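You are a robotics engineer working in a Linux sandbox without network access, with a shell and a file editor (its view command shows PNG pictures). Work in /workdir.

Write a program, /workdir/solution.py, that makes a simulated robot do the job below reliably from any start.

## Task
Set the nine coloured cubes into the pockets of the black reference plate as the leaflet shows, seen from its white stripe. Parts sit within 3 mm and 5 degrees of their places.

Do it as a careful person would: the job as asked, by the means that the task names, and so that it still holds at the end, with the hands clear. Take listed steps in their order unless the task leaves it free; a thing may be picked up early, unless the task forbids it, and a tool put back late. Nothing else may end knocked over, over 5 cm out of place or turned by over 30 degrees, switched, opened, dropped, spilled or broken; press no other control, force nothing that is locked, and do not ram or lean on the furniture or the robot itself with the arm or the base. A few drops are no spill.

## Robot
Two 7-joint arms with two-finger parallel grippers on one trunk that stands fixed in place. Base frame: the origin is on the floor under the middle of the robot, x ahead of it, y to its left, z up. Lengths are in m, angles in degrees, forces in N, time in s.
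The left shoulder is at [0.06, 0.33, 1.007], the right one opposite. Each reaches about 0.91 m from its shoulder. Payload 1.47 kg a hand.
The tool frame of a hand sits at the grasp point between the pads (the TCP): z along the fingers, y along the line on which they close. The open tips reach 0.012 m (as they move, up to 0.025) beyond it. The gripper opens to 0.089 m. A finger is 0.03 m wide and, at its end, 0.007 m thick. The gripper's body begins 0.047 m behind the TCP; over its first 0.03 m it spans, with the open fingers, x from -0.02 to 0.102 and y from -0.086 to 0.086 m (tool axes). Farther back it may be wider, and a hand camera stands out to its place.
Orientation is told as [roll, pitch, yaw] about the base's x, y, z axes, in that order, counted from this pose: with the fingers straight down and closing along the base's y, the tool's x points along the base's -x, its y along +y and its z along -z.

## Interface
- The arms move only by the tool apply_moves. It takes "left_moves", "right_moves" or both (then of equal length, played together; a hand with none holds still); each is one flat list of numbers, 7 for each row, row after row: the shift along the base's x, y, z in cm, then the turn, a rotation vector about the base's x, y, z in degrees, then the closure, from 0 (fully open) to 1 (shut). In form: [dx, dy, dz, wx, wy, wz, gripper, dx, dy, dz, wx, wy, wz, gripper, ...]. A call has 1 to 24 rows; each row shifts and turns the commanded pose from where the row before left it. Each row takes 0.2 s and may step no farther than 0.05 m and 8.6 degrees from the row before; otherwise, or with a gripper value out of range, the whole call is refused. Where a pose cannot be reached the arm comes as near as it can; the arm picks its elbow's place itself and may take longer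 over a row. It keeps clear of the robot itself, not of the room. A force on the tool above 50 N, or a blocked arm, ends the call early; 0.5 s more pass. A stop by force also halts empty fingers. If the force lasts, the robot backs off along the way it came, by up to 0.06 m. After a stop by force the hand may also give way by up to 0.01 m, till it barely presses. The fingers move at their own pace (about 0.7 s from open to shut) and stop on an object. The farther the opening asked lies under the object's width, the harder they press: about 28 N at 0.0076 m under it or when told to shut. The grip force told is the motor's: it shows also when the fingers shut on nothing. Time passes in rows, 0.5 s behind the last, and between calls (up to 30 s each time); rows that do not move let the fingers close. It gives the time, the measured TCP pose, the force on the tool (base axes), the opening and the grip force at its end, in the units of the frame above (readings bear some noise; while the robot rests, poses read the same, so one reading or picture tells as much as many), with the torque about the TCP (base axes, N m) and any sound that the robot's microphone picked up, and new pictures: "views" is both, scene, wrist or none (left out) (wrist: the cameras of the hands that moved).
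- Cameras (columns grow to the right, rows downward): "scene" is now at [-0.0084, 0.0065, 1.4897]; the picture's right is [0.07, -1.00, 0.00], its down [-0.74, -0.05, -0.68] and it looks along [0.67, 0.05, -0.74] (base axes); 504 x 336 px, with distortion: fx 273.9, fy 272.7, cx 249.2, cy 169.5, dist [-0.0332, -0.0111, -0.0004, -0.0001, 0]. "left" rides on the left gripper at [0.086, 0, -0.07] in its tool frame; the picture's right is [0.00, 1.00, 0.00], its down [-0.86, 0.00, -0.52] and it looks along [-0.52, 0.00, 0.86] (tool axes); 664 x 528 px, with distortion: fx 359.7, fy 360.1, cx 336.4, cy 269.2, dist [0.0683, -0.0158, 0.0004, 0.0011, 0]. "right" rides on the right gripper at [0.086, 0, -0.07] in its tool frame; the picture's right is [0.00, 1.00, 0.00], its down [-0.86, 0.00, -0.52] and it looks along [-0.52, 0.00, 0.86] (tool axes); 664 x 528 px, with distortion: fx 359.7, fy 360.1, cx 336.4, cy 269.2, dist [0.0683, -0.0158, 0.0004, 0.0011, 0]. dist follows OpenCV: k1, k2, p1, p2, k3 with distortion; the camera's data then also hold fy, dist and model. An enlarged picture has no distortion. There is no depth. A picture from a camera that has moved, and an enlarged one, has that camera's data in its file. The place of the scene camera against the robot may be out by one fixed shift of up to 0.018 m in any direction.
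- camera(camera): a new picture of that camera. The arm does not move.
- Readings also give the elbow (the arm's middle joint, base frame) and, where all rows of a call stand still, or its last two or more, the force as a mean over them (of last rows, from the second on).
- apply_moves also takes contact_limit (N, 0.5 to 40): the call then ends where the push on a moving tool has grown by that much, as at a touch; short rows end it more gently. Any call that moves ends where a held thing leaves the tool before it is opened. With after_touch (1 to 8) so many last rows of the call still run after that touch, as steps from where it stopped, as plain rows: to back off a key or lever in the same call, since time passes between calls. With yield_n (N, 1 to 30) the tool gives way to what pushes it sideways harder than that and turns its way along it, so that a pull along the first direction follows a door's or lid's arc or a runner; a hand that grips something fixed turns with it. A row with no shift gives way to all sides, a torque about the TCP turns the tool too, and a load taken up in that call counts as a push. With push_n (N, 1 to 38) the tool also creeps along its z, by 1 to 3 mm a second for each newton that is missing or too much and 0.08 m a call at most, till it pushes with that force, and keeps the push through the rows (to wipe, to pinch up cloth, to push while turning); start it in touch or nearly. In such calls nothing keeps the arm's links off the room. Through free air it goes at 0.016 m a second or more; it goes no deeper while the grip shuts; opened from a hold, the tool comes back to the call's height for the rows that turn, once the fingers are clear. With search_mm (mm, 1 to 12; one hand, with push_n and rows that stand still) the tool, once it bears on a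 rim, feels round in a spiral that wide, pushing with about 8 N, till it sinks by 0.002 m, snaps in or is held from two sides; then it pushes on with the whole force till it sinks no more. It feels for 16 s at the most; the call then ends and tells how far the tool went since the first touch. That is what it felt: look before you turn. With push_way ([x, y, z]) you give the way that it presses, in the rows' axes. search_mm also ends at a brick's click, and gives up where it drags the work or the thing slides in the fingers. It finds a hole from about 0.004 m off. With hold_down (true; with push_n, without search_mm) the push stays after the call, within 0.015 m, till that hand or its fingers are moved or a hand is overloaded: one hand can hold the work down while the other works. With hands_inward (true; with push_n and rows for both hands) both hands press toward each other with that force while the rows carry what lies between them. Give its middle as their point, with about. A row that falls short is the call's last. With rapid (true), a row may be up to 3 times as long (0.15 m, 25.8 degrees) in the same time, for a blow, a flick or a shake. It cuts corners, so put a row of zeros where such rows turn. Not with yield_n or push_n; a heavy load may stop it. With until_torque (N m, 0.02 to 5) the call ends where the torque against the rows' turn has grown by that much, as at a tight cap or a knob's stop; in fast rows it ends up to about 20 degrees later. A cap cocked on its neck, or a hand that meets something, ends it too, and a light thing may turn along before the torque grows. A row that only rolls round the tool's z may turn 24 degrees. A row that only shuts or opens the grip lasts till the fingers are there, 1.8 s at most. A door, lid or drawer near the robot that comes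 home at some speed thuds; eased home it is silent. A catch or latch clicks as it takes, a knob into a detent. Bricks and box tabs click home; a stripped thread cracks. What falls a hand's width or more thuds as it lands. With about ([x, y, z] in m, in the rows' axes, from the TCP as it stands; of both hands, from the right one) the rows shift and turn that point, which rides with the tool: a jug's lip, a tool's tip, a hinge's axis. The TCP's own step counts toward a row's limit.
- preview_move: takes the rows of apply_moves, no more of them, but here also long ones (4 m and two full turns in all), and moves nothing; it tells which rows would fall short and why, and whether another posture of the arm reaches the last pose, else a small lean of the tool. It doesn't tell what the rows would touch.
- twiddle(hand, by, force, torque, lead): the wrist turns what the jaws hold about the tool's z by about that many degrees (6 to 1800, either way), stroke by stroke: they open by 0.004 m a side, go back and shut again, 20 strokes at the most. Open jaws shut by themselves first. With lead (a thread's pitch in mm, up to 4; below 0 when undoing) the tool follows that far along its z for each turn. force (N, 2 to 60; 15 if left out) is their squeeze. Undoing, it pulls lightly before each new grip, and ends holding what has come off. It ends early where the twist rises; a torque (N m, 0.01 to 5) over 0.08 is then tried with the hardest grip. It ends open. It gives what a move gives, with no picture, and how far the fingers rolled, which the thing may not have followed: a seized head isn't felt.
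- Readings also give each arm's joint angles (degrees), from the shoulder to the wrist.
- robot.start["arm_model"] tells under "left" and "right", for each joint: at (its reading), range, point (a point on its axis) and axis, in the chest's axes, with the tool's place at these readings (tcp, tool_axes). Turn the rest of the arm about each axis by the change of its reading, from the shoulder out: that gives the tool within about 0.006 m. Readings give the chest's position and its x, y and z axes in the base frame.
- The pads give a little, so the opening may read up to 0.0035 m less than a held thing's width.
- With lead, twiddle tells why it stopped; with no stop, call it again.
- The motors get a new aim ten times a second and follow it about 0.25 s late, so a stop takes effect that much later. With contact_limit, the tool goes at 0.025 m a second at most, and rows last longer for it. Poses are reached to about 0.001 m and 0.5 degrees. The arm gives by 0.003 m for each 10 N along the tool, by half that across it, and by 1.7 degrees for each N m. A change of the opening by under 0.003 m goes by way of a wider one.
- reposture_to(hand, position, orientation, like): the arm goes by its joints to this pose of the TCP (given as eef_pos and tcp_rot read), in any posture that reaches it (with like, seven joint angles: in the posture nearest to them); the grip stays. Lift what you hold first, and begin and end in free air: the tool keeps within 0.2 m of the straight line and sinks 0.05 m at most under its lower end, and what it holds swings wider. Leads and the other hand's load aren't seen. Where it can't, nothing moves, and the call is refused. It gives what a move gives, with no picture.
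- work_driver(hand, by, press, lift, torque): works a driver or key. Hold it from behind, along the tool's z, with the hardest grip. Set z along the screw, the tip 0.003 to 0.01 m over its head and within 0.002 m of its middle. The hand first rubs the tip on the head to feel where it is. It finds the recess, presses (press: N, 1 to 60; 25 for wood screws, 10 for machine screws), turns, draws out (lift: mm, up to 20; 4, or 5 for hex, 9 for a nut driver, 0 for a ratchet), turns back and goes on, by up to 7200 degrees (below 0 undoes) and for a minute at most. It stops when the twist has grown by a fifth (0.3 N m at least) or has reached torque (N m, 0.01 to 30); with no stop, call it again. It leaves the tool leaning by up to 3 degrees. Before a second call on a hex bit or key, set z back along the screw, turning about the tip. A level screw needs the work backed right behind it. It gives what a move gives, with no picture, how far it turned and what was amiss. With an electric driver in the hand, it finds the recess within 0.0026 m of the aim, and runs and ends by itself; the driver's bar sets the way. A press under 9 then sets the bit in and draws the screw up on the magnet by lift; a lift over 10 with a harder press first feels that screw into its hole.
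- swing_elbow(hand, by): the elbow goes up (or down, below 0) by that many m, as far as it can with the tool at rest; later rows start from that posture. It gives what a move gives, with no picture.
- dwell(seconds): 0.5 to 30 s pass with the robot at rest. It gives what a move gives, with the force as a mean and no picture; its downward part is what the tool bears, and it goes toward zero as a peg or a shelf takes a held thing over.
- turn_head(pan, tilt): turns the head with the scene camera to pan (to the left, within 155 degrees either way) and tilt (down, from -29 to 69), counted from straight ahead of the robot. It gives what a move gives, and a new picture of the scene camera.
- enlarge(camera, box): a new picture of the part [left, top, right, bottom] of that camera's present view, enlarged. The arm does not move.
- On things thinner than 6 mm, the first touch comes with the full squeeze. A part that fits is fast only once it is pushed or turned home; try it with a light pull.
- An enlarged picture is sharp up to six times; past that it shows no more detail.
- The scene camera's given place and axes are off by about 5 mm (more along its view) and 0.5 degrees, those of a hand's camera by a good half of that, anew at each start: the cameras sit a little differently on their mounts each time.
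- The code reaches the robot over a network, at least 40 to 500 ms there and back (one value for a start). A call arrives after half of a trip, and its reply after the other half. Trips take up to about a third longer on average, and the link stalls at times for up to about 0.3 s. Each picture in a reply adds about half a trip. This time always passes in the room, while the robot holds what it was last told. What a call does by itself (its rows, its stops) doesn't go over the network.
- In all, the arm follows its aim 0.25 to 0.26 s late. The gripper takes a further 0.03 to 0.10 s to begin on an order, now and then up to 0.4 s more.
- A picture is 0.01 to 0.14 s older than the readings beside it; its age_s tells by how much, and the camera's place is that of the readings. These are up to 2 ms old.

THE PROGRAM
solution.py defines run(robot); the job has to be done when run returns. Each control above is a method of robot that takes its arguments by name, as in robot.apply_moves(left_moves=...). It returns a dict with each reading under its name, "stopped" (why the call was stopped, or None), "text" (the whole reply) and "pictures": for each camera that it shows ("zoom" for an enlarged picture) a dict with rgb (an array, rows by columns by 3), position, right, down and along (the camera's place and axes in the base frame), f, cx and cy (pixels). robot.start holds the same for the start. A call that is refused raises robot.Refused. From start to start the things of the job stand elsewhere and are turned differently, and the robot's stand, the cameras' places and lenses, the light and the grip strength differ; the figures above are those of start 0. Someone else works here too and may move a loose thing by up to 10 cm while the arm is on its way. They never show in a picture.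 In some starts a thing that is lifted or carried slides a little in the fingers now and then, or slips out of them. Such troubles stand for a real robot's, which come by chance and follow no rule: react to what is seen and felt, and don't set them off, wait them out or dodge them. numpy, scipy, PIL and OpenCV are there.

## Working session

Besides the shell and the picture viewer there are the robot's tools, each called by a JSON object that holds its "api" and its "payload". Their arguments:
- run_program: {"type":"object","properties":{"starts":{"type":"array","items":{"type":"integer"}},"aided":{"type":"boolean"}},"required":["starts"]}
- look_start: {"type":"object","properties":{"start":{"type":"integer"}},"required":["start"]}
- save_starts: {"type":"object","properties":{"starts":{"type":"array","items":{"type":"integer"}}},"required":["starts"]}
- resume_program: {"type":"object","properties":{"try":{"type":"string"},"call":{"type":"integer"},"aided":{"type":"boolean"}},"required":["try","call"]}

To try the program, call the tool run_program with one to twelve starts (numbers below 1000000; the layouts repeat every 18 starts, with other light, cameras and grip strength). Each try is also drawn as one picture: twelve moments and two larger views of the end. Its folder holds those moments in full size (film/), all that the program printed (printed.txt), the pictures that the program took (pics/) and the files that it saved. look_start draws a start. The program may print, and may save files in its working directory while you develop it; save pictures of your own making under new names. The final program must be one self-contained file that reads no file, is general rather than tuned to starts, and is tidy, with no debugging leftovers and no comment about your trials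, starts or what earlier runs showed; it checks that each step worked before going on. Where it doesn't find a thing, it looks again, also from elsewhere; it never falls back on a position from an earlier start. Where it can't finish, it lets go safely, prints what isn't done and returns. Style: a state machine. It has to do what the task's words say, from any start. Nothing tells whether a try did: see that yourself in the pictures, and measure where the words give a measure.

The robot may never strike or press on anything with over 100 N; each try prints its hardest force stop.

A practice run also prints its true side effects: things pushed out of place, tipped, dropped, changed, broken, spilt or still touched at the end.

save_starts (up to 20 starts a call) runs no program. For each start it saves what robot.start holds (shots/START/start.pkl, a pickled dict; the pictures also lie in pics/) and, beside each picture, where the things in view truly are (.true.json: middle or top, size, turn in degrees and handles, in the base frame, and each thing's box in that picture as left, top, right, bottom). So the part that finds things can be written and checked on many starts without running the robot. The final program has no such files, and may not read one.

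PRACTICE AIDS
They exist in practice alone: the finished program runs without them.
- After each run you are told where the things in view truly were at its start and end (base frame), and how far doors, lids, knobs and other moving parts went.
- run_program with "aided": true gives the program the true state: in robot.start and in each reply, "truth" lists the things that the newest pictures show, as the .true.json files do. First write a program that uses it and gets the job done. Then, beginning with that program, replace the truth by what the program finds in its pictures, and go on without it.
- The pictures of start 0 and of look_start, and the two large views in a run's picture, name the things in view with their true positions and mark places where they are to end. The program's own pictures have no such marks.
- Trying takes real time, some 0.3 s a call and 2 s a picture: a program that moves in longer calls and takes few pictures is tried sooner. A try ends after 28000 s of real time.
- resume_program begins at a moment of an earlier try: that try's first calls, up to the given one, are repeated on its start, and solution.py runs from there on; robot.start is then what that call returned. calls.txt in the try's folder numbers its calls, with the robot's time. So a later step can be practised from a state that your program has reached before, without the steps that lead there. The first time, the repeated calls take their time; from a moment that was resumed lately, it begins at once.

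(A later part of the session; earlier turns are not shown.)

```bash
cd /workdir && cat dev/p3_job.py
```

```text
# ------------------------------------------------------------------- the job

HEAD_DIRECTIONS = [(0, 42), (25, 42), (-25, 42), (0, 30), (0, 55)]
MOST_SETBACKS = 40
MOST_TRIES = 14                     # errands begun for any one colour


class State(enum.Enum):
    PREPARE = "clear the head's view and calibrate the hand cameras"
    READ_LEAFLET = "read the leaflet"
    MEASURE_PLATE = "find and measure the plate"
    SURVEY = "look where everything is"
    SEARCH = "look for a missing cube from elsewhere"
    CHOOSE = "plan the next errand"
    APPROACH = "measure the cube from above"
    GRASP = "grasp the cube"
    CARRY = "carry the cube over its goal"
    ALIGN = "line the cube up with its pocket"
    INSERT = "lower the cube into its pocket"
    DIVERT = "find a free spot for the held cube"
    SET_DOWN = "set the cube down on a free spot"
    RELEASE = "let go of the cube"
    INSPECT = "check the whole plate"
    FINISH = "take the hands clear"
    DONE = "nothing"


class Job:
    """The state machine; each state is the method of its name, which returns the next state."""

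    def __init__(self, robot):
        self.robot = robot
        self.arms = [Arm(robot, "left"), Arm(robot, "right")]
        self.head = Head(robot)
        self.world = None
        self.errand = None
        self.held = None            # the cube in the tool's frame
        self.setbacks = 0
        self.misses = 0             # of the pocket, with the present hold
        self.inspections = 0
        self.tries = dict.fromkeys(COLOURS, 0)
        self.abandoned = {}         # colours with the reason
        self.ruled_out = []         # colours with a place where the hand saw no such cube

    def run(self):
        state = State.PREPARE
        while state is not State.DONE:
            try:
                state = getattr(self, state.name.lower())()
            except Exception as error:
                state = self.recover(state, error)
        self.report()

    def setback(self, what, state):
        print(what)
        self.setbacks += 1
        return state if self.setbacks < MOST_SETBACKS else State.FINISH

    def recover(self, state, error):
        what = f"Could not {state.value}: {error}"
        if state is State.FINISH:
            print(what)
            return State.DONE
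        if self.world is None or self.world.plate is None:
            return self.setback(what, state)
        return self.setback(what, State.DIVERT if any(arm.holds_cube for arm in self.arms) else State.SURVEY)

    def abandon(self, colour, reason):
        self.abandoned[colour] = reason
        return self.setback(f"The {colour} cube is left out: {reason}.", State.CHOOSE)

    def report(self):
        missing = [colour for colour in COLOURS if self.world is None or colour not in self.world.seated]
        for colour in missing:
            print(f"Not done: the {colour} cube is not in its pocket ({self.abandoned.get(colour, 'stopped early')}).")
        if not missing:
            print("All nine cubes sit in their pockets.")

    def next_colour(self):
        order = sorted(COLOURS, key=lambda colour: POCKETS.index(self.world.pockets[colour]))
        return next((c for c in order if c not in self.world.seated and c not in self.abandoned), None)

    # Moves

    def rise(self, arm):
        target = self.world.above(arm.aim)
        return target.p[2] < arm.aim.p[2] + 0.002 or arm.move(target, step=0.015)

    def travel(self, arm, target, step=0.04):
        """Up, and then over everything to a pose."""
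        if self.world is None:
            return arm.move(target, step=step)
        return self.rise(arm) and arm.move(*self.world.route(arm.aim, target, round(arm.width, 2)), step=step)

    def rest(self, arms):
        for arm in arms:
            if not arm.resting:
                self.travel(arm, arm.rest)
                arm.take_rest_posture()

    def send(self, arm, target, opening):
        """Takes one empty hand out, with the other at rest."""
        self.rest(other for other in self.arms if other is not arm)
        self.rise(arm)
        arm.set_opening(opening)
        return self.travel(arm, target)

    def look_over(self, point, height, twist):
        """A hand's view down on a point; None if neither hand gets there."""
        arm = min(self.arms, key=lambda each: level_distance(each.shoulder, point))
        bearing = arm.bearing(point)
        for back, lean in itertools.product((0.0, 0.03, 0.06, 0.09, 0.12), (0, 10)):
            tool = tool_pose(point + turn("z", bearing) @ (-back, 0, height), bearing + arm.side * twist, lean)
            if (arm.spare_reach(tool) > 0.01
                    and self.world.wall_clearance(tool.place(hand_points(FULL_OPENING))) > 0.035):
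                self.send(arm, self.world.above(tool), FULL_OPENING)
                return arm.look()
        return None

    # Looks

    def find_cubes(self, view, colours, height_slack, thorough=()):
        world = self.world
        return find_cubes(view, colours, world.bench, world.sheet, world.plate, height_slack, thorough, self.ruled_out)

    def update_plate(self, view):
        world = self.world
        plate = (track_plate(view, world.plate, world.filled)
                 or find_plate(view, world.bench, PLATE_ON_BENCH, world.filled))
        if plate is not None:
            world.set_plate(plate)
        return plate is not None

    def update_cubes(self, view, colours, wanted=None):
        """Takes in the loose cubes that a hand's view shows well; tells whether the wanted one is among them."""
        world, seen = self.world, {}
        for colour, fit in self.find_cubes(view, set(colours) - world.seated, 0.003, [wanted]).items():
            expected = colour in world.cubes and level_distance(world.cubes[colour].p, fit.pose.p) < 0.02
            if fit.seen > 0.7 and fit.support > (0.6 if expected and colour == wanted else 0.75):
                seen[colour] = fit.pose
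        world.cubes.update(seen)
        return wanted in seen

    def is_seated(self, view, colour):
        fit = fit_seated_cube(view, colour, self.world.place_of(colour))
        return fit.support > 0.75 and fit.seen > 0.7

    def confirm_seated(self, view, colour):
        if self.update_plate(view) and self.is_seated(view, colour):
            self.world.seated.add(colour)
            self.world.set_plate(self.world.plate)
        return colour in self.world.seated

    def measure_hold(self):
        """Looks how the cube now lies between the pads; returns the view, with the cube masked."""
        arm = self.errand.arm
        view = arm.look()
        fit = fit_held_cube(view, arm.tool, self.held)
        if fit.support > 0.6:
            held = arm.tool.inverse() @ fit.pose
            _, swing, spin = rotation_vector(held.axes)
            swing = self.errand.grip.lean if abs(swing - self.errand.grip.lean) < 3 else swing
            self.held = Pose(held.p, turn("z", spin) @ turn("y", swing))
        view.open = view.covering([(arm.tool @ self.held).place(SIGNS * (CUBE / 2 + 0.001))])
        return view

    def slipped(self):
        return self.setback(f"The {self.errand.colour} cube slipped out of the fingers.", State.SURVEY)

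    # States

    def prepare(self):
        for arm in self.arms:
            arm.set_opening(FULL_OPENING)
            self.rest([arm])
            best = find_mount(View(arm.picture(), Pose()), arm.tool)
            for shift in ((0.0, -0.08, 0.0), (-0.04, 0.06, 0.04), (0.05, 0.0, 0.05)):
                if best.support < 0.9:
                    arm.move(arm.rest.shifted(np.multiply(shift, (1, arm.side, 1))))
                    best = best_of([best, find_mount(View(arm.picture(), Pose()), arm.tool)])
            if best.support < 0.6:
                return self.setback(f"The {arm.name} camera does not show its fingers.", State.FINISH)
            arm.mount = best.pose
        self.rest(self.arms)
        return State.READ_LEAFLET

    def read_leaflet(self):
        corners = box_corners((-SHEET_SIZE[0] / 2 - 0.04, -0.04, 0), (SHEET_SIZE[0] / 2 + 0.04, SHEET_SIZE[1] + 0.04, 0))
        for direction in HEAD_DIRECTIONS:
            sheet = find_sheet(self.head.face(direction))
            view = sheet and self.head.zoom(sheet.place(corners))
            sheet = view and (find_sheet(view) or sheet)
            pattern = sheet and read_pattern(view, sheet)
            if pattern:
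                self.world = World(self.arms, sheet, pattern)
                return State.MEASURE_PLATE
        return self.setback("The leaflet cannot be read.", State.FINISH)

    def measure_plate(self):
        world = self.world
        for direction in HEAD_DIRECTIONS:
            self.rest(self.arms)
            self.head.face(direction)
            middle, radius = (world.plate.p, 0.25) if world.plate else (np.array([0.6, 0.0, world.bench]), 0.7)
            view = self.head.zoom_around(middle, radius)
            rough = view and find_plate(view, world.bench, PLATE_FREE, world.filled)
            view = rough and self.head.zoom_around(rough.p, 0.15)
            rough = view and (find_plate(view, rough.p[2] - PLATE_HEIGHT, PLATE_FREE, world.filled) or rough)
            for twist in (20, 60) if rough else ():
                view = self.look_over(rough.p, 0.15, twist)
                plate = view and find_plate(view, rough.p[2] - PLATE_HEIGHT, PLATE_FREE, world.filled)
                if plate is None:
                    continue
                if world.plate is None and np.linalg.norm(plate.p - rough.p) < 0.035:
                    self.head.correction = Pose(plate.p - rough.p)
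                    world.sheet = self.head.correction @ world.sheet
                world.bench = plate.p[2] - PLATE_HEIGHT
                world.set_plate(plate)
                world.ground += list(plate.place(SIGNS * (*PLATE_HALF, 0)))
                world.ground += list(world.sheet.place(SIGNS * (SHEET_SIZE[0] / 2, 0, 0)))
                return State.SURVEY
        return self.setback("The plate is not to be found.", State.FINISH)

    def survey(self):
        world = self.world
        self.rest(self.arms)
        self.head.face(HEAD_DIRECTIONS[0])
        foot = world.sheet.p[0]
        halves = (box_corners((foot - 0.31, -0.07 * side, world.bench), (foot + 0.04, 0.5 * side, world.bench + 0.04))
                  for side in (1, -1))
        views = [view for view in map(self.head.zoom, halves) if view]
        plates = [track_plate(view, world.plate, world.filled) for view in views]
        if not any(plate and level_distance(plate.p, world.plate.p) < 0.006 for plate in plates):
            return self.setback("The plate is no longer where it was.", State.MEASURE_PLATE)

        found = [self.find_cubes(view, COLOURS, 0.002) for view in views]
        for colour in COLOURS:
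            fit = best_of(fits[colour] for fits in found)
            if colour in world.seated:
                if fit.merit < 0.85 or level_distance(fit.pose.p, world.place_of(colour).p) < 0.02:
                    continue
                world.seated.remove(colour)
            if 0 < fit.merit < 0.8:
                view = self.head.zoom_around(fit.pose.p, 0.09)
                if view:
                    view.white = views[0].white
                    fit = best_of([fit, self.find_cubes(view, [colour], 0.002, [colour])[colour]])
            world.cubes.pop(colour, None)
            if fit.merit > 0.55:
                world.cubes[colour] = fit.pose
            if fit.merit > 0.85 and fit.pose.p[2] > world.bench:
                world.ground.append(fit.pose.p)

        points, rooms = zip(*(flat_places(view, world.bench) for view in views))
        world.spots = [spot for spot in zip(points[0], np.max(rooms, axis=0)) if spot[1] > 0.021]
        return State.CHOOSE

    def search(self):
        world, colour = self.world, self.next_colour()
        self.ruled_out = [entry for entry in self.ruled_out if entry[0] != colour]
        middle = world.sheet.levelled().place([0, -0.15, 0]) * (1, 0, 1)
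        points = [world.plate.p] + [middle + (0, y, 0) for y in (0.0, -0.17, 0.17, -0.34, 0.34, -0.5, 0.5)]
        for twist, point in itertools.product((20, 70), points):
            view = self.look_over(point, 0.17, twist)
            if view and self.update_cubes(view, [colour], colour):
                return State.CHOOSE
        return self.abandon(colour, "it is nowhere to be seen")

    def choose(self):
        world, colour = self.world, self.next_colour()
        if colour is None:
            return State.INSPECT
        self.tries[colour] += 1
        if self.tries[colour] > MOST_TRIES:
            return self.abandon(colour, "it failed too often")
        if colour not in world.cubes:
            return State.SEARCH
        for _ in range(12):
            errand = world.errand_for(colour) or world.errand_making_room(colour)
            if errand is None:
                break
            ends = (errand.pick, errand.drop)
            short = [tool for tool in ends if not errand.arm.can_reach(world.above(tool), tool)]
            if not short:
                self.errand = errand
                return State.APPROACH
            world.troubles += [(errand.arm, tool, np.inf) for tool in short]
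        return self.abandon(colour, "neither hand can take it to its pocket")

    def approach(self):
        world, errand = self.world, self.errand
        arm, colour = errand.arm, errand.colour
        expected = world.cubes[colour]
        if not self.send(arm, world.above(errand.pick), errand.grip.opening):
            world.troubles.append((arm, errand.pick, 10.0))
            return self.setback(f"The {arm.name} hand did not get over the {colour} cube.", State.SURVEY)
        view = arm.look()
        if level_distance(expected.p, world.place_of(colour).p) < 0.015 and self.confirm_seated(view, colour):
            return State.SURVEY
        if beyond_plate(world.plate, expected.p) < 0.05:
            self.update_plate(view)
        if not self.update_cubes(view, COLOURS, colour):
            self.ruled_out.append((colour, expected.p))
            return self.setback(f"The {colour} cube is not under the hand.", State.SURVEY)
        if level_distance(expected.p, world.cubes[colour].p) > 0.025:
            return self.setback(f"The {colour} cube is not where it was.", State.SURVEY)

        picks = [pick for pick in world.picks(colour) if pick.arm is arm and pick.grip.lean == errand.grip.lean
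                 and abs(pick.pick.yaw - errand.pick.yaw) < 25]
        pick = cheapest(picks)
        if pick is None or (world.cubes[colour].tilt > 8 and errand.spot is None):
            return State.CHOOSE
        self.errand = replace(errand, grip=pick.grip, pick=pick.pick)
        return State.GRASP

    def grasp(self):
        world, errand = self.world, self.errand
        arm, colour = errand.arm, errand.colour
        arm.set_opening(errand.grip.opening)
        arm.move(errand.pick.raised(arm.aim.p[2] - errand.pick.p[2] - 0.015))
        arm.move(errand.pick, step=0.005, contact_limit=5)
        if arm.tool.p[2] - errand.pick.p[2] < 0.005:
            arm.set_opening(0.0)
        if not arm.holds_cube:
            arm.set_opening(errand.grip.opening)
            world.troubles.append((arm, errand.pick, 3.0))
            return self.setback(f"The fingers did not get hold of the {colour} cube.", State.SURVEY)
        self.held, self.misses = errand.grip.held, 0
        self.ruled_out = [entry for entry in self.ruled_out if entry[0] != colour]
        return State.CARRY

    def carry(self):
        world, errand = self.world, self.errand
        arm, colour = errand.arm, errand.colour
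        arrived = self.travel(arm, world.above(errand.drop), step=0.025)
        if not arm.holds_cube:
            return self.slipped()
        if not arrived:
            world.troubles.append((arm, errand.drop, 10.0))
            return self.setback(f"The {colour} cube did not get over its goal.", State.DIVERT)
        view = self.measure_hold()
        plate_seen = self.update_plate(view)
        if not plate_seen and errand.spot is None:
            low = arm.aim
            arm.move(low.raised(0.09), step=0.025)
            plate_seen = arm.holds_cube and self.update_plate(self.measure_hold())
            arm.move(low, step=0.025)
            if not arm.holds_cube:
                return self.slipped()
        self.update_cubes(view, set(COLOURS) - {colour})
        if errand.spot is not None:
            if world.is_free(colour, errand.spot.p, 0.045) and beyond_plate(world.plate, errand.spot.p) > 0.03:
                return State.SET_DOWN
            return self.setback(f"The spot for the {colour} cube is no longer free.", State.DIVERT)
        way = world.way_to_pocket(arm, colour, self.held) if plate_seen else None
        if way is None:
            return self.setback(f"The {colour} cube cannot go into its pocket from here.", State.DIVERT)
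        self.errand = replace(errand, drop=way.tool)
        if level_distance(way.tool.p, errand.drop.p) > 0.02 or angle_between(way.tool, errand.drop) > 15:
            return self.setback(f"The {colour} cube needs another way into its pocket.", State.CARRY)
        return State.ALIGN

    def align(self):
        world, arm, colour = self.world, self.errand.arm, self.errand.colour
        if arm.tool.p[2] > self.errand.drop.p[2] + 0.04:
            arm.steer(self.errand.drop.raised(0.038))
        for _ in range(4):
            free = arm.steer(self.errand.drop.raised(POCKET_DEPTH + 0.004), step=0.005, contact_limit=5)
            if not arm.holds_cube:
                return self.slipped()
            if not self.update_plate(self.measure_hold()):
                return self.setback("The plate is not under the hand.", State.CARRY)
            place = world.place_of(colour)
            yaw = arm.tool.yaw + wrap(place.yaw - arm.tool.yaw, 90)
            drop = tool_pose(place.p, yaw, 0) @ self.held.inverse()
            self.errand = replace(self.errand, drop=drop)
            if level_distance(drop.p, arm.tool.p) > 0.007 or angle_between(drop, arm.tool) > 8:
                return self.setback(f"The {colour} cube is well off its pocket.", State.CARRY)
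            if not free and arm.tool.p[2] > drop.p[2] + POCKET_DEPTH + 0.007:
                return self.setback(f"Something is in the way of the {colour} cube.", State.DIVERT)
            if level_distance((arm.tool @ self.held).p, place.p) < 0.0007 and angle_between(drop, arm.tool) < 1.5:
                break
        return State.INSERT

    def insert(self):
        arm, colour, drop = self.errand.arm, self.errand.colour, self.errand.drop
        arm.move(arm.aim.raised(drop.p[2] - arm.tool.p[2] - 0.0015), step=0.002, contact_limit=6)
        if arm.holds_cube and arm.tool.p[2] > drop.p[2] + 0.0025:
            arm.feel_for_pocket()
        if not arm.holds_cube:
            return self.slipped()
        if arm.tool.p[2] < drop.p[2] + 0.005:
            return State.RELEASE
        self.misses += 1
        return self.setback(f"The {colour} cube missed its pocket.", State.CARRY if self.misses < 3 else State.DIVERT)

    def divert(self):
        errand = self.errand
        self.rise(errand.arm)
        self.errand = self.world.to_spot([replace(errand, cost=0.0)], onward=False)
        if self.errand is None:
            self.errand = replace(errand, drop=errand.pick, spot=(errand.pick @ errand.grip.held).stood_up())
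        return State.CARRY

    def set_down(self):
        world, errand = self.world, self.errand
        arm, colour = errand.arm, errand.colour

        def height():
            return cube_corners(arm.tool @ self.held)[:, 2].min() - world.bench

        touched = not arm.move(arm.aim.raised(0.014 - height()), step=0.005, contact_limit=4)
        if not touched:
            touched = not arm.move(arm.aim.raised(-0.005 - height()), step=0.002, contact_limit=4)
        if not arm.holds_cube:
            return self.slipped()
        if touched and height() < TRAY_FLOOR + 0.004:
            return State.RELEASE
        world.spots = [spot for spot in world.spots if level_distance(spot[0], errand.spot.p) > 0.025]
        return self.setback(f"The spot for the {colour} cube is not flat.", State.DIVERT)

    def release(self):
        arm, colour = self.errand.arm, self.errand.colour
        self.world.cubes[colour] = (arm.tool @ self.held).stood_up()
        arm.set_opening(RELEASE_OPENING)
        self.rise(arm)
        if self.errand.spot is None and not self.confirm_seated(arm.look(), colour):
            return self.setback(f"The {colour} cube does not sit right.", State.SURVEY)
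        return State.SURVEY

    def inspect(self):
        world = self.world
        doubtful = set(world.seated)
        for twist in (20, 65, 110):
            view = self.look_over(world.plate.p, 0.15, twist) if doubtful else None
            if view and self.update_plate(view):
                doubtful = {colour for colour in doubtful if not self.is_seated(view, colour)}
        world.seated -= doubtful
        self.inspections += 1
        if doubtful and self.inspections < 4:
            return self.setback(f"Not seen in their pockets: {', '.join(sorted(doubtful))}.", State.SURVEY)
        return State.FINISH

    def finish(self):
        for arm in self.arms:
            if arm.holds_cube:
                self.travel(arm, self.world.above(self.errand.pick), step=0.025)
                arm.move(self.errand.pick.raised(-0.005), step=0.003, contact_limit=4)
                arm.set_opening(RELEASE_OPENING)
        self.rest(self.arms)
        return State.DONE


def run(robot):
    Job(robot).run()
```

```bash
cd /workdir && sed -n 1,400p dev/p1_vision.py
```

```text
"""Sets the nine coloured cubes into the reference plate as the leaflet shows.

The head camera reads the leaflet and finds the plate and the cubes; the hand
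cameras measure them from close by, by fitting their outlines to the edges in
the picture.  A cube that the hand at the plate cannot reach is first brought
nearer by the other hand.  The job itself is the state machine in class Job.
Lengths are in metres and angles in degrees.
"""
import copy
import enum
import itertools
from dataclasses import dataclass, replace
from functools import cached_property, lru_cache

import cv2
import numpy as np
from scipy.optimize import linear_sum_assignment
from scipy.spatial.transform import Rotation

# ---------------------------------------------------------------- the things

CUBE = 0.030
CUBE_ROUNDING = 0.0014
PLATE_HALF = (0.0745, 0.0805)       # plate frame: origin on top, stripe toward -y
PLATE_HEIGHT = 0.018
STRIPE = (-0.0602, 0.0602, -0.0777, -0.0646)
STRIPE_RISE = 0.0009
POCKET_PITCH = 0.047
POCKET_SHIFT = 0.006
POCKET_DEPTH = 0.010
POCKET_WIDTH = 0.0317
POCKETS = [(row, column) for row in (0, 1, 2) for column in (2, 1, 0)]    # in the leaflet's order
TRAY_FLOOR = 0.004
SHEET_SIZE = (0.422, 0.303)         # sheet frame: origin at its foot, y up the sheet
SHEET_LEAN = 30.0
PANEL_PITCH = 0.0303                # of the squares in the leaflet's view from above

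# Shares of red and green, and brightness, with the bench top taken as white.
COLOURS = {
    "red": (0.67, 0.16, 1.0), "orange": (0.60, 0.30, 1.2), "yellow": (0.50, 0.43, 1.2),
    "green": (0.18, 0.57, 0.7), "blue": (0.15, 0.26, 0.85), "purple": (0.37, 0.17, 0.85),
    "pink": (0.44, 0.25, 1.2), "brown": (0.48, 0.31, 0.55), "white": (0.345, 0.333, 1.2),
}
SHARES = {name: np.array([r, g, 1 - r - g], np.float32) for name, (r, g, _) in COLOURS.items()}
GAMMA = 1.7                         # edges are unbiased in light, not in picture values

UP = np.array([0.0, 0.0, 1.0])
SIGNS = np.array(list(itertools.product((-1.0, 1.0), repeat=3)))


# ------------------------------------------------------------------ geometry

def rotation_matrix(vector):
    return cv2.Rodrigues(np.radians(np.asarray(vector, float)))[0]


def rotation_vector(matrix):
    return Rotation.from_matrix(matrix).as_rotvec(degrees=True)


def turn(axis, degrees):
    return rotation_matrix([degrees * (name == axis) for name in "xyz"])


def wrap(angle, period=360.0):
    return (angle + period / 2) % period - period / 2


def unit(vectors):
    return vectors / np.maximum(np.linalg.norm(vectors, axis=-1, keepdims=True), 1e-12)


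def level_distance(a, b):
    return np.linalg.norm(np.asarray(a)[..., :2] - np.asarray(b)[..., :2], axis=-1)


class Pose:
    def __init__(self, p=(0.0, 0.0, 0.0), axes=None):
        self.p = np.array(p, float)
        self.axes = np.eye(3) if axes is None else np.array(axes, float)

    def __matmul__(self, other):
        return Pose(self.place(other.p), self.axes @ other.axes)

    def inverse(self):
        return Pose(-self.p @ self.axes, self.axes.T)

    def place(self, local):
        return np.asarray(local) @ self.axes.T + self.p

    def local(self, points):
        return (np.asarray(points) - self.p) @ self.axes

    def shifted(self, shift):
        return Pose(self.p + shift, self.axes)

    def raised(self, height):
        return self.shifted(UP * height)

    def levelled(self):
        return Pose(self.p, turn("z", self.yaw))

    def stood_up(self):
        """The same cube, with its most upright axis named z."""
        first = int(np.argmax(np.abs(self.axes[2])))
        z = self.axes[:, first] * np.sign(self.axes[2, first])
        y = min((self.axes[:, k] for k in range(3) if k != first), key=lambda a: abs(a[2]))
        return Pose(self.p, np.column_stack([np.cross(y, z), y, z]))

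    @property
    def yaw(self):
        return np.degrees(np.arctan2(-self.axes[0, 1], self.axes[1, 1]))

    @property
    def tilt(self):
        return np.degrees(np.arccos(min(1.0, abs(self.axes[2, 2]))))


def angle_between(a, b):
    return np.linalg.norm(rotation_vector(a.axes @ b.axes.T))


def box_distance(pose, half, points):
    over = np.abs(pose.local(points)) - half
    return np.linalg.norm(np.maximum(over, 0), axis=-1) + np.minimum(over.max(axis=-1), 0)


def box_corners(low, high):
    return np.where(SIGNS < 0, low, high)


def cube_corners(cube):
    return cube.place(SIGNS * CUBE / 2)


def seat(plate, pocket):
    """The pose of a cube that sits in a pocket (row from the far side, column from the left)."""
    row, column = pocket
    return plate @ Pose([(column - 1) * POCKET_PITCH, (1 - row) * POCKET_PITCH + POCKET_SHIFT,
                         CUBE / 2 - POCKET_DEPTH])


def sits_at(cube, place, tolerance):
    return (np.linalg.norm(cube.p - place.p) < tolerance and cube.tilt < 4
            and abs(wrap(cube.yaw - place.yaw, 90)) < 4)


def beyond_plate(plate, points):
    """How far points lie outside the plate, seen from above."""
    return (np.abs(plate.local(points)[..., :2]) - PLATE_HALF).max(axis=-1)


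def beyond_foot(sheet, points):
    """How far points lie behind the line on which the leaflet stands, and how far beside it."""
    local = sheet.levelled().local(points)
    return local[..., 1], np.abs(local[..., 0]) - SHEET_SIZE[0] / 2


def fingertip(width):
    """How far the fingers reach beyond the TCP at an opening."""
    return 0.025 - 3.2 * max(0.0, width - 0.026) ** 2


def finger_solids(width):
    """Convex solids in the tool frame that enclose the fingers and their links."""
    tip, inner = fingertip(width), width / 2
    pad = box_corners([-0.012, inner - 0.001, tip - 0.038], [0.012, inner + 0.009, tip + 0.002])
    joint = box_corners([-0.014, inner, tip - 0.050], [0.014, inner + 0.021, tip - 0.036])
    shank = box_corners([-0.012, inner, tip - 0.020], [0.012, inner + 0.013, tip - 0.015])
    knuckle = box_corners([-0.019, inner - 0.004, -0.065], [0.019, inner + 0.044, -0.050])
    solids = [pad, np.vstack([shank, joint]), np.vstack([joint, knuckle])]
    return solids + [solid * (1, -1, 1) for solid in solids]


# ------------------------------------------------------------------ pictures

class View:
    """A picture with its camera; correction moves the camera from its given place to its true one."""

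    def __init__(self, picture, correction):
        self.rgb = np.asarray(picture["rgb"], np.float32)
        left, _, right = np.linalg.svd(np.array([picture[k] for k in ("right", "down", "along")]).T)
        self.pose = correction @ Pose(picture["position"], left @ right)
        self.focal = np.array([picture["f"], picture.get("fy", picture["f"])])
        self.centre = np.array([picture["cx"], picture["cy"]])
        self.lens = np.array(picture.get("dist", np.zeros(5)), float)
        self.size = np.array(self.rgb.shape[1::-1])
        self.open = np.ones(self.rgb.shape[:2], np.float32)
        self._contrasts, self._matches, self._evidence = {}, {}, {}

    def project(self, points):
        local = self.pose.local(points)
        depth = np.maximum(local[..., 2], 1e-3)
        x, y = local[..., 0] / depth, local[..., 1] / depth
        k1, k2, p1, p2, k3 = self.lens
        r = np.minimum(x * x + y * y, 1.8)
        gain = 1 + r * (k1 + r * (k2 + r * k3)) + 2 * np.clip(p1 * y + p2 * x, -0.01, 0.01)
        return np.stack([x * gain + p2 * r, y * gain + p1 * r], axis=-1) * self.focal + self.centre

    def at_height(self, pixels, height):
        """Where the rays through pixels meet a level plane."""
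        plain = (np.asarray(pixels, float).reshape(-1, 1, 2) - self.centre) / self.focal
        plain = cv2.undistortPoints(plain, np.eye(3), self.lens).reshape(-1, 2)
        rays = np.column_stack([plain, np.ones(len(plain))]) @ self.pose.axes.T
        return self.pose.p + rays * ((height - self.pose.p[2]) / rays[:, 2:])

    @staticmethod
    def sample(image, pixels):
        pixels = np.clip(pixels, -9999, 9999).astype(np.float32)
        return cv2.remap(image, pixels[..., 0], pixels[..., 1], cv2.INTER_LINEAR)

    def pixel_size(self, point):
        return self.pose.local(point)[2] / self.focal[0]

    def covering(self, solids):
        """A mask of the picture's open parts, less those behind some convex solids."""
        mask = self.open.copy()
        for corners in solids:
            pixels = np.clip(self.project(corners), -9999, 9999)
            cv2.fillConvexPoly(mask, cv2.convexHull(np.rint(pixels).astype(np.int32)), 0.0)
        return mask

    @cached_property
    def smooth(self):
        return cv2.GaussianBlur(self.rgb, (0, 0), 0.8)

    @cached_property
    def white(self):
        """The colour of the bench top."""
        pixels = self.smooth[::4, ::4].reshape(-1, 3)
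        most, least = pixels.max(axis=1), pixels.min(axis=1)
        pale = (least > 0.55 * most) & (most > 0.6 * np.percentile(most, 90))
        bluish = pale & (pixels[:, 2] > 1.12 * pixels[:, 0]) & (most < 250)
        cast = np.median(pixels[bluish], axis=0) if bluish.mean() > 0.03 else np.array([0.85, 1, 1.08])
        level = np.median(pixels[pale, 1]) if pale.any() else 200.0
        return (cast / cast[1] * level).astype(np.float32)

    @cached_property
    def balanced(self):
        return (self.smooth + 1) / self.white

    @cached_property
    def warmth(self):
        return np.log(self.balanced[..., 0] / self.balanced[..., 2])

    @cached_property
    def darkness(self):
        """0 on the bench top, 1 at a third of its brightness."""
        return np.maximum(-np.log(self.balanced.max(axis=2)) / np.log(3.0), 0).astype(np.float32)

    @cached_property
    def colourless(self):
        """A mask of the picture's parts that are clear of the coloured cubes."""
        most, least = self.balanced.max(axis=2), self.balanced.min(axis=2)
        coloured = cv2.morphologyEx(np.uint8((most - least > 0.12) & (least < 0.68 * most)), cv2.MORPH_OPEN,
                                    np.ones((3, 3)))
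        return 1 - cv2.dilate(coloured, np.ones((3, 3))).astype(np.float32)

    def contrasts(self, gamma):
        """Channels in which a step of hue counts for more than one of shade."""
        if gamma not in self._contrasts:
            red, green, blue = np.moveaxis(cv2.GaussianBlur((self.rgb / self.white) ** gamma, (0, 0), 0.8), -1, 0)
            self._contrasts[gamma] = np.dstack([red - blue, green - (red + blue) / 2, (red + green + blue) / 12])
        return self._contrasts[gamma]

    @cached_property
    def _colour_distances(self):
        return colour_distances(self.balanced)

    def match(self, colour):
        """High where the picture has a cube's colour; white is told from the bench by its warmth."""
        if colour not in self._matches:
            index = list(COLOURS).index(colour)
            own = self._colour_distances[index]
            other = np.delete(self._colour_distances, index, axis=0).min(axis=0)
            value = np.clip(0.5 + (other - own) / 0.05, 0, 1) * np.clip((0.15 - own) / 0.04, 0, 1)
            value *= np.clip((self.balanced.max(axis=2) / COLOURS[colour][2] - 0.22) / 0.12, 0, 1)
            if colour == "white":
                value *= np.clip(0.4 + self.warmth / 0.18, 0.1, 1.4)
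            self._matches[colour] = value.astype(np.float32)
        return self._matches[colour]

    def evidence(self, colour):
        """Like match, but it takes in the faces that a sheen or a shadow has washed out."""
        if colour == "white":
            return self.match(colour)
        if colour not in self._evidence:
            tint, wanted = shares(self.balanced) - 1 / 3, SHARES[colour] - 1 / 3
            value = (np.clip((unit(tint) @ unit(wanted) - 0.88) / 0.05, 0, 1)
                     * np.clip((tint @ wanted / (wanted @ wanted) - 0.2) / 0.15, 0, 1)
                     * np.clip((self.balanced.max(axis=2) / COLOURS[colour][2] - 0.17) / 0.1, 0, 1))
            self._evidence[colour] = np.maximum(self.match(colour), 0.65 * value).astype(np.float32)
        return self._evidence[colour]


def shares(colours):
    return colours / colours.sum(axis=-1, keepdims=True)


def colour_distances(balanced):
    seen = shares(balanced)
    return np.stack([np.linalg.norm(seen - wanted, axis=-1) for wanted in SHARES.values()])


class Map:
    """A grid of points on a level plane, for looking at pictures from above."""

    def __init__(self, low, high, height, step):
        self.step = step
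        x, y = np.meshgrid(np.arange(low[0], high[0], step), np.arange(low[1], high[1], step))
        self.points = np.stack([x, y, np.full_like(x, height)], axis=-1)

    def peaks(self, response, least, spacing, count):
        size = int(spacing / self.step) | 1
        tops = (response >= cv2.dilate(response, np.ones((size, size)))) & (response > least)
        found = []
        for point in self.points[tops][np.argsort(-response[tops])]:
            if all(level_distance(point, other) > spacing / 2 for other in found):
                found.append(point)
            if len(found) == count:
                break
        return found


def bench_map(height, step):
    return Map((0.25, -0.70), (0.95, 0.70), height, step)


# ------------------------------------------------------------ fitting outlines

BORDER, RIDGE, FAINT = range(3)     # an edge lies round a thing, or within it, or may not show at all


def edge_samples(start, end, away, eye, count, rounding=0.0, kind=BORDER):
    """Rows of a point on an edge, the way across it as the eye sees it, and its kind."""
    points = start + np.linspace(0, 1, count + 2)[1:-1, None] * (end - start)
    across = unit(np.cross(end - start, start - eye))
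    across = across * np.sign(across @ away)
    return np.hstack([points + rounding * across, np.tile([*across, kind], (count, 1))])


def box_outline(low, high, rounding, eye, spacing, least_facing=0.0):
    """The silhouette of a box; edges of faces that are seen too much edge-on are left out."""
    low, high = np.array(low) + rounding, np.array(high) - rounding
    bounds = {-1: low, 1: high}
    samples = []
    for along, a, b in ((0, 1, 2), (1, 0, 2), (2, 0, 1)):
        for sign_a, sign_b in itertools.product((-1, 1), repeat=2):
            start, away = low.copy(), np.zeros(3)
            start[a], start[b] = bounds[sign_a][a], bounds[sign_b][b]
            away[a], away[b] = sign_a, sign_b
            facing = (away * unit(eye - start))[[a, b]]
            if facing.min() < 0 and facing.max() > least_facing:
                end = start.copy()
                end[along] = high[along]
                count = max(2, int((high[along] - low[along]) / spacing))
                samples.append(edge_samples(start, end, away, eye, count, rounding))
    return np.vstack(samples) if samples else np.zeros((0, 7))


def rectangle_outline(x0, x1, y0, y1, z, eye, spacing, outward=1):
    corners = np.array([[x0, y0, z], [x1, y0, z], [x1, y1, z], [x0, y1, z]])
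    return np.vstack([
        edge_samples(a, b, np.cross(b - a, UP) * outward, eye, max(4, int(np.linalg.norm(b - a) / spacing)))
        for a, b in zip(corners, np.roll(corners, -1, axis=0))])


def cube_outline(eye):
    return box_outline([-CUBE / 2] * 3, [CUBE / 2] * 3, CUBE_ROUNDING, eye, 0.0028)


def seated_outline(eye):
    samples = cube_outline(eye)
    return samples[samples[:, 2] > POCKET_DEPTH - CUBE / 2 + 0.001]


def held_outline(eye):
    """What the pads leave clear of a cube whose x faces the camera, and the ridge that shows its swing."""
    samples = cube_outline(eye)
    clear = (np.abs(samples[:, 1]) < 0.0128) | (samples[:, 0] > 0.0122)
    ends = np.array([(CUBE / 2 - 0.0003, y, -CUBE / 2) for y in (-0.012, 0.012)])
    samples = np.vstack([samples[clear], edge_samples(*ends, UP, eye, 8)])
    samples[:, 6] = RIDGE
    return samples


def plate_outline(eye):
    """From close by, the plate's foot is lost in its shadow, but the near rims of the pockets show."""
    x, y = PLATE_HALF
    parts = [box_outline([-x, -y, -PLATE_HEIGHT], [x, y, 0], 0.0004, eye, 0.005, 0.3),
             rectangle_outline(*STRIPE, STRIPE_RISE, eye, 0.005, outward=-1)]
    if np.linalg.norm(eye) < 0.4:
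        parts[0] = parts[0][parts[0][:, 2] > -0.001]
        for pocket, away in itertools.product(POCKETS, np.array([(1, 0, 0), (-1, 0, 0), (0, 1, 0), (0, -1, 0)])):
            middle = seat(Pose(), pocket).p * (1, 1, 0) + away * POCKET_WIDTH / 2
            if (eye - middle) @ away > 0:
                half = np.cross(UP, away) * POCKET_WIDTH / 2
                parts.append(edge_samples(middle - half, middle + half, away, eye, 4, kind=FAINT))
    samples = np.vstack(parts)
    beside_stripe = (samples[:, 1] < STRIPE[2] + 0.0005) & (samples[:, 2] > -0.001) & (eye[1] > -y)
```

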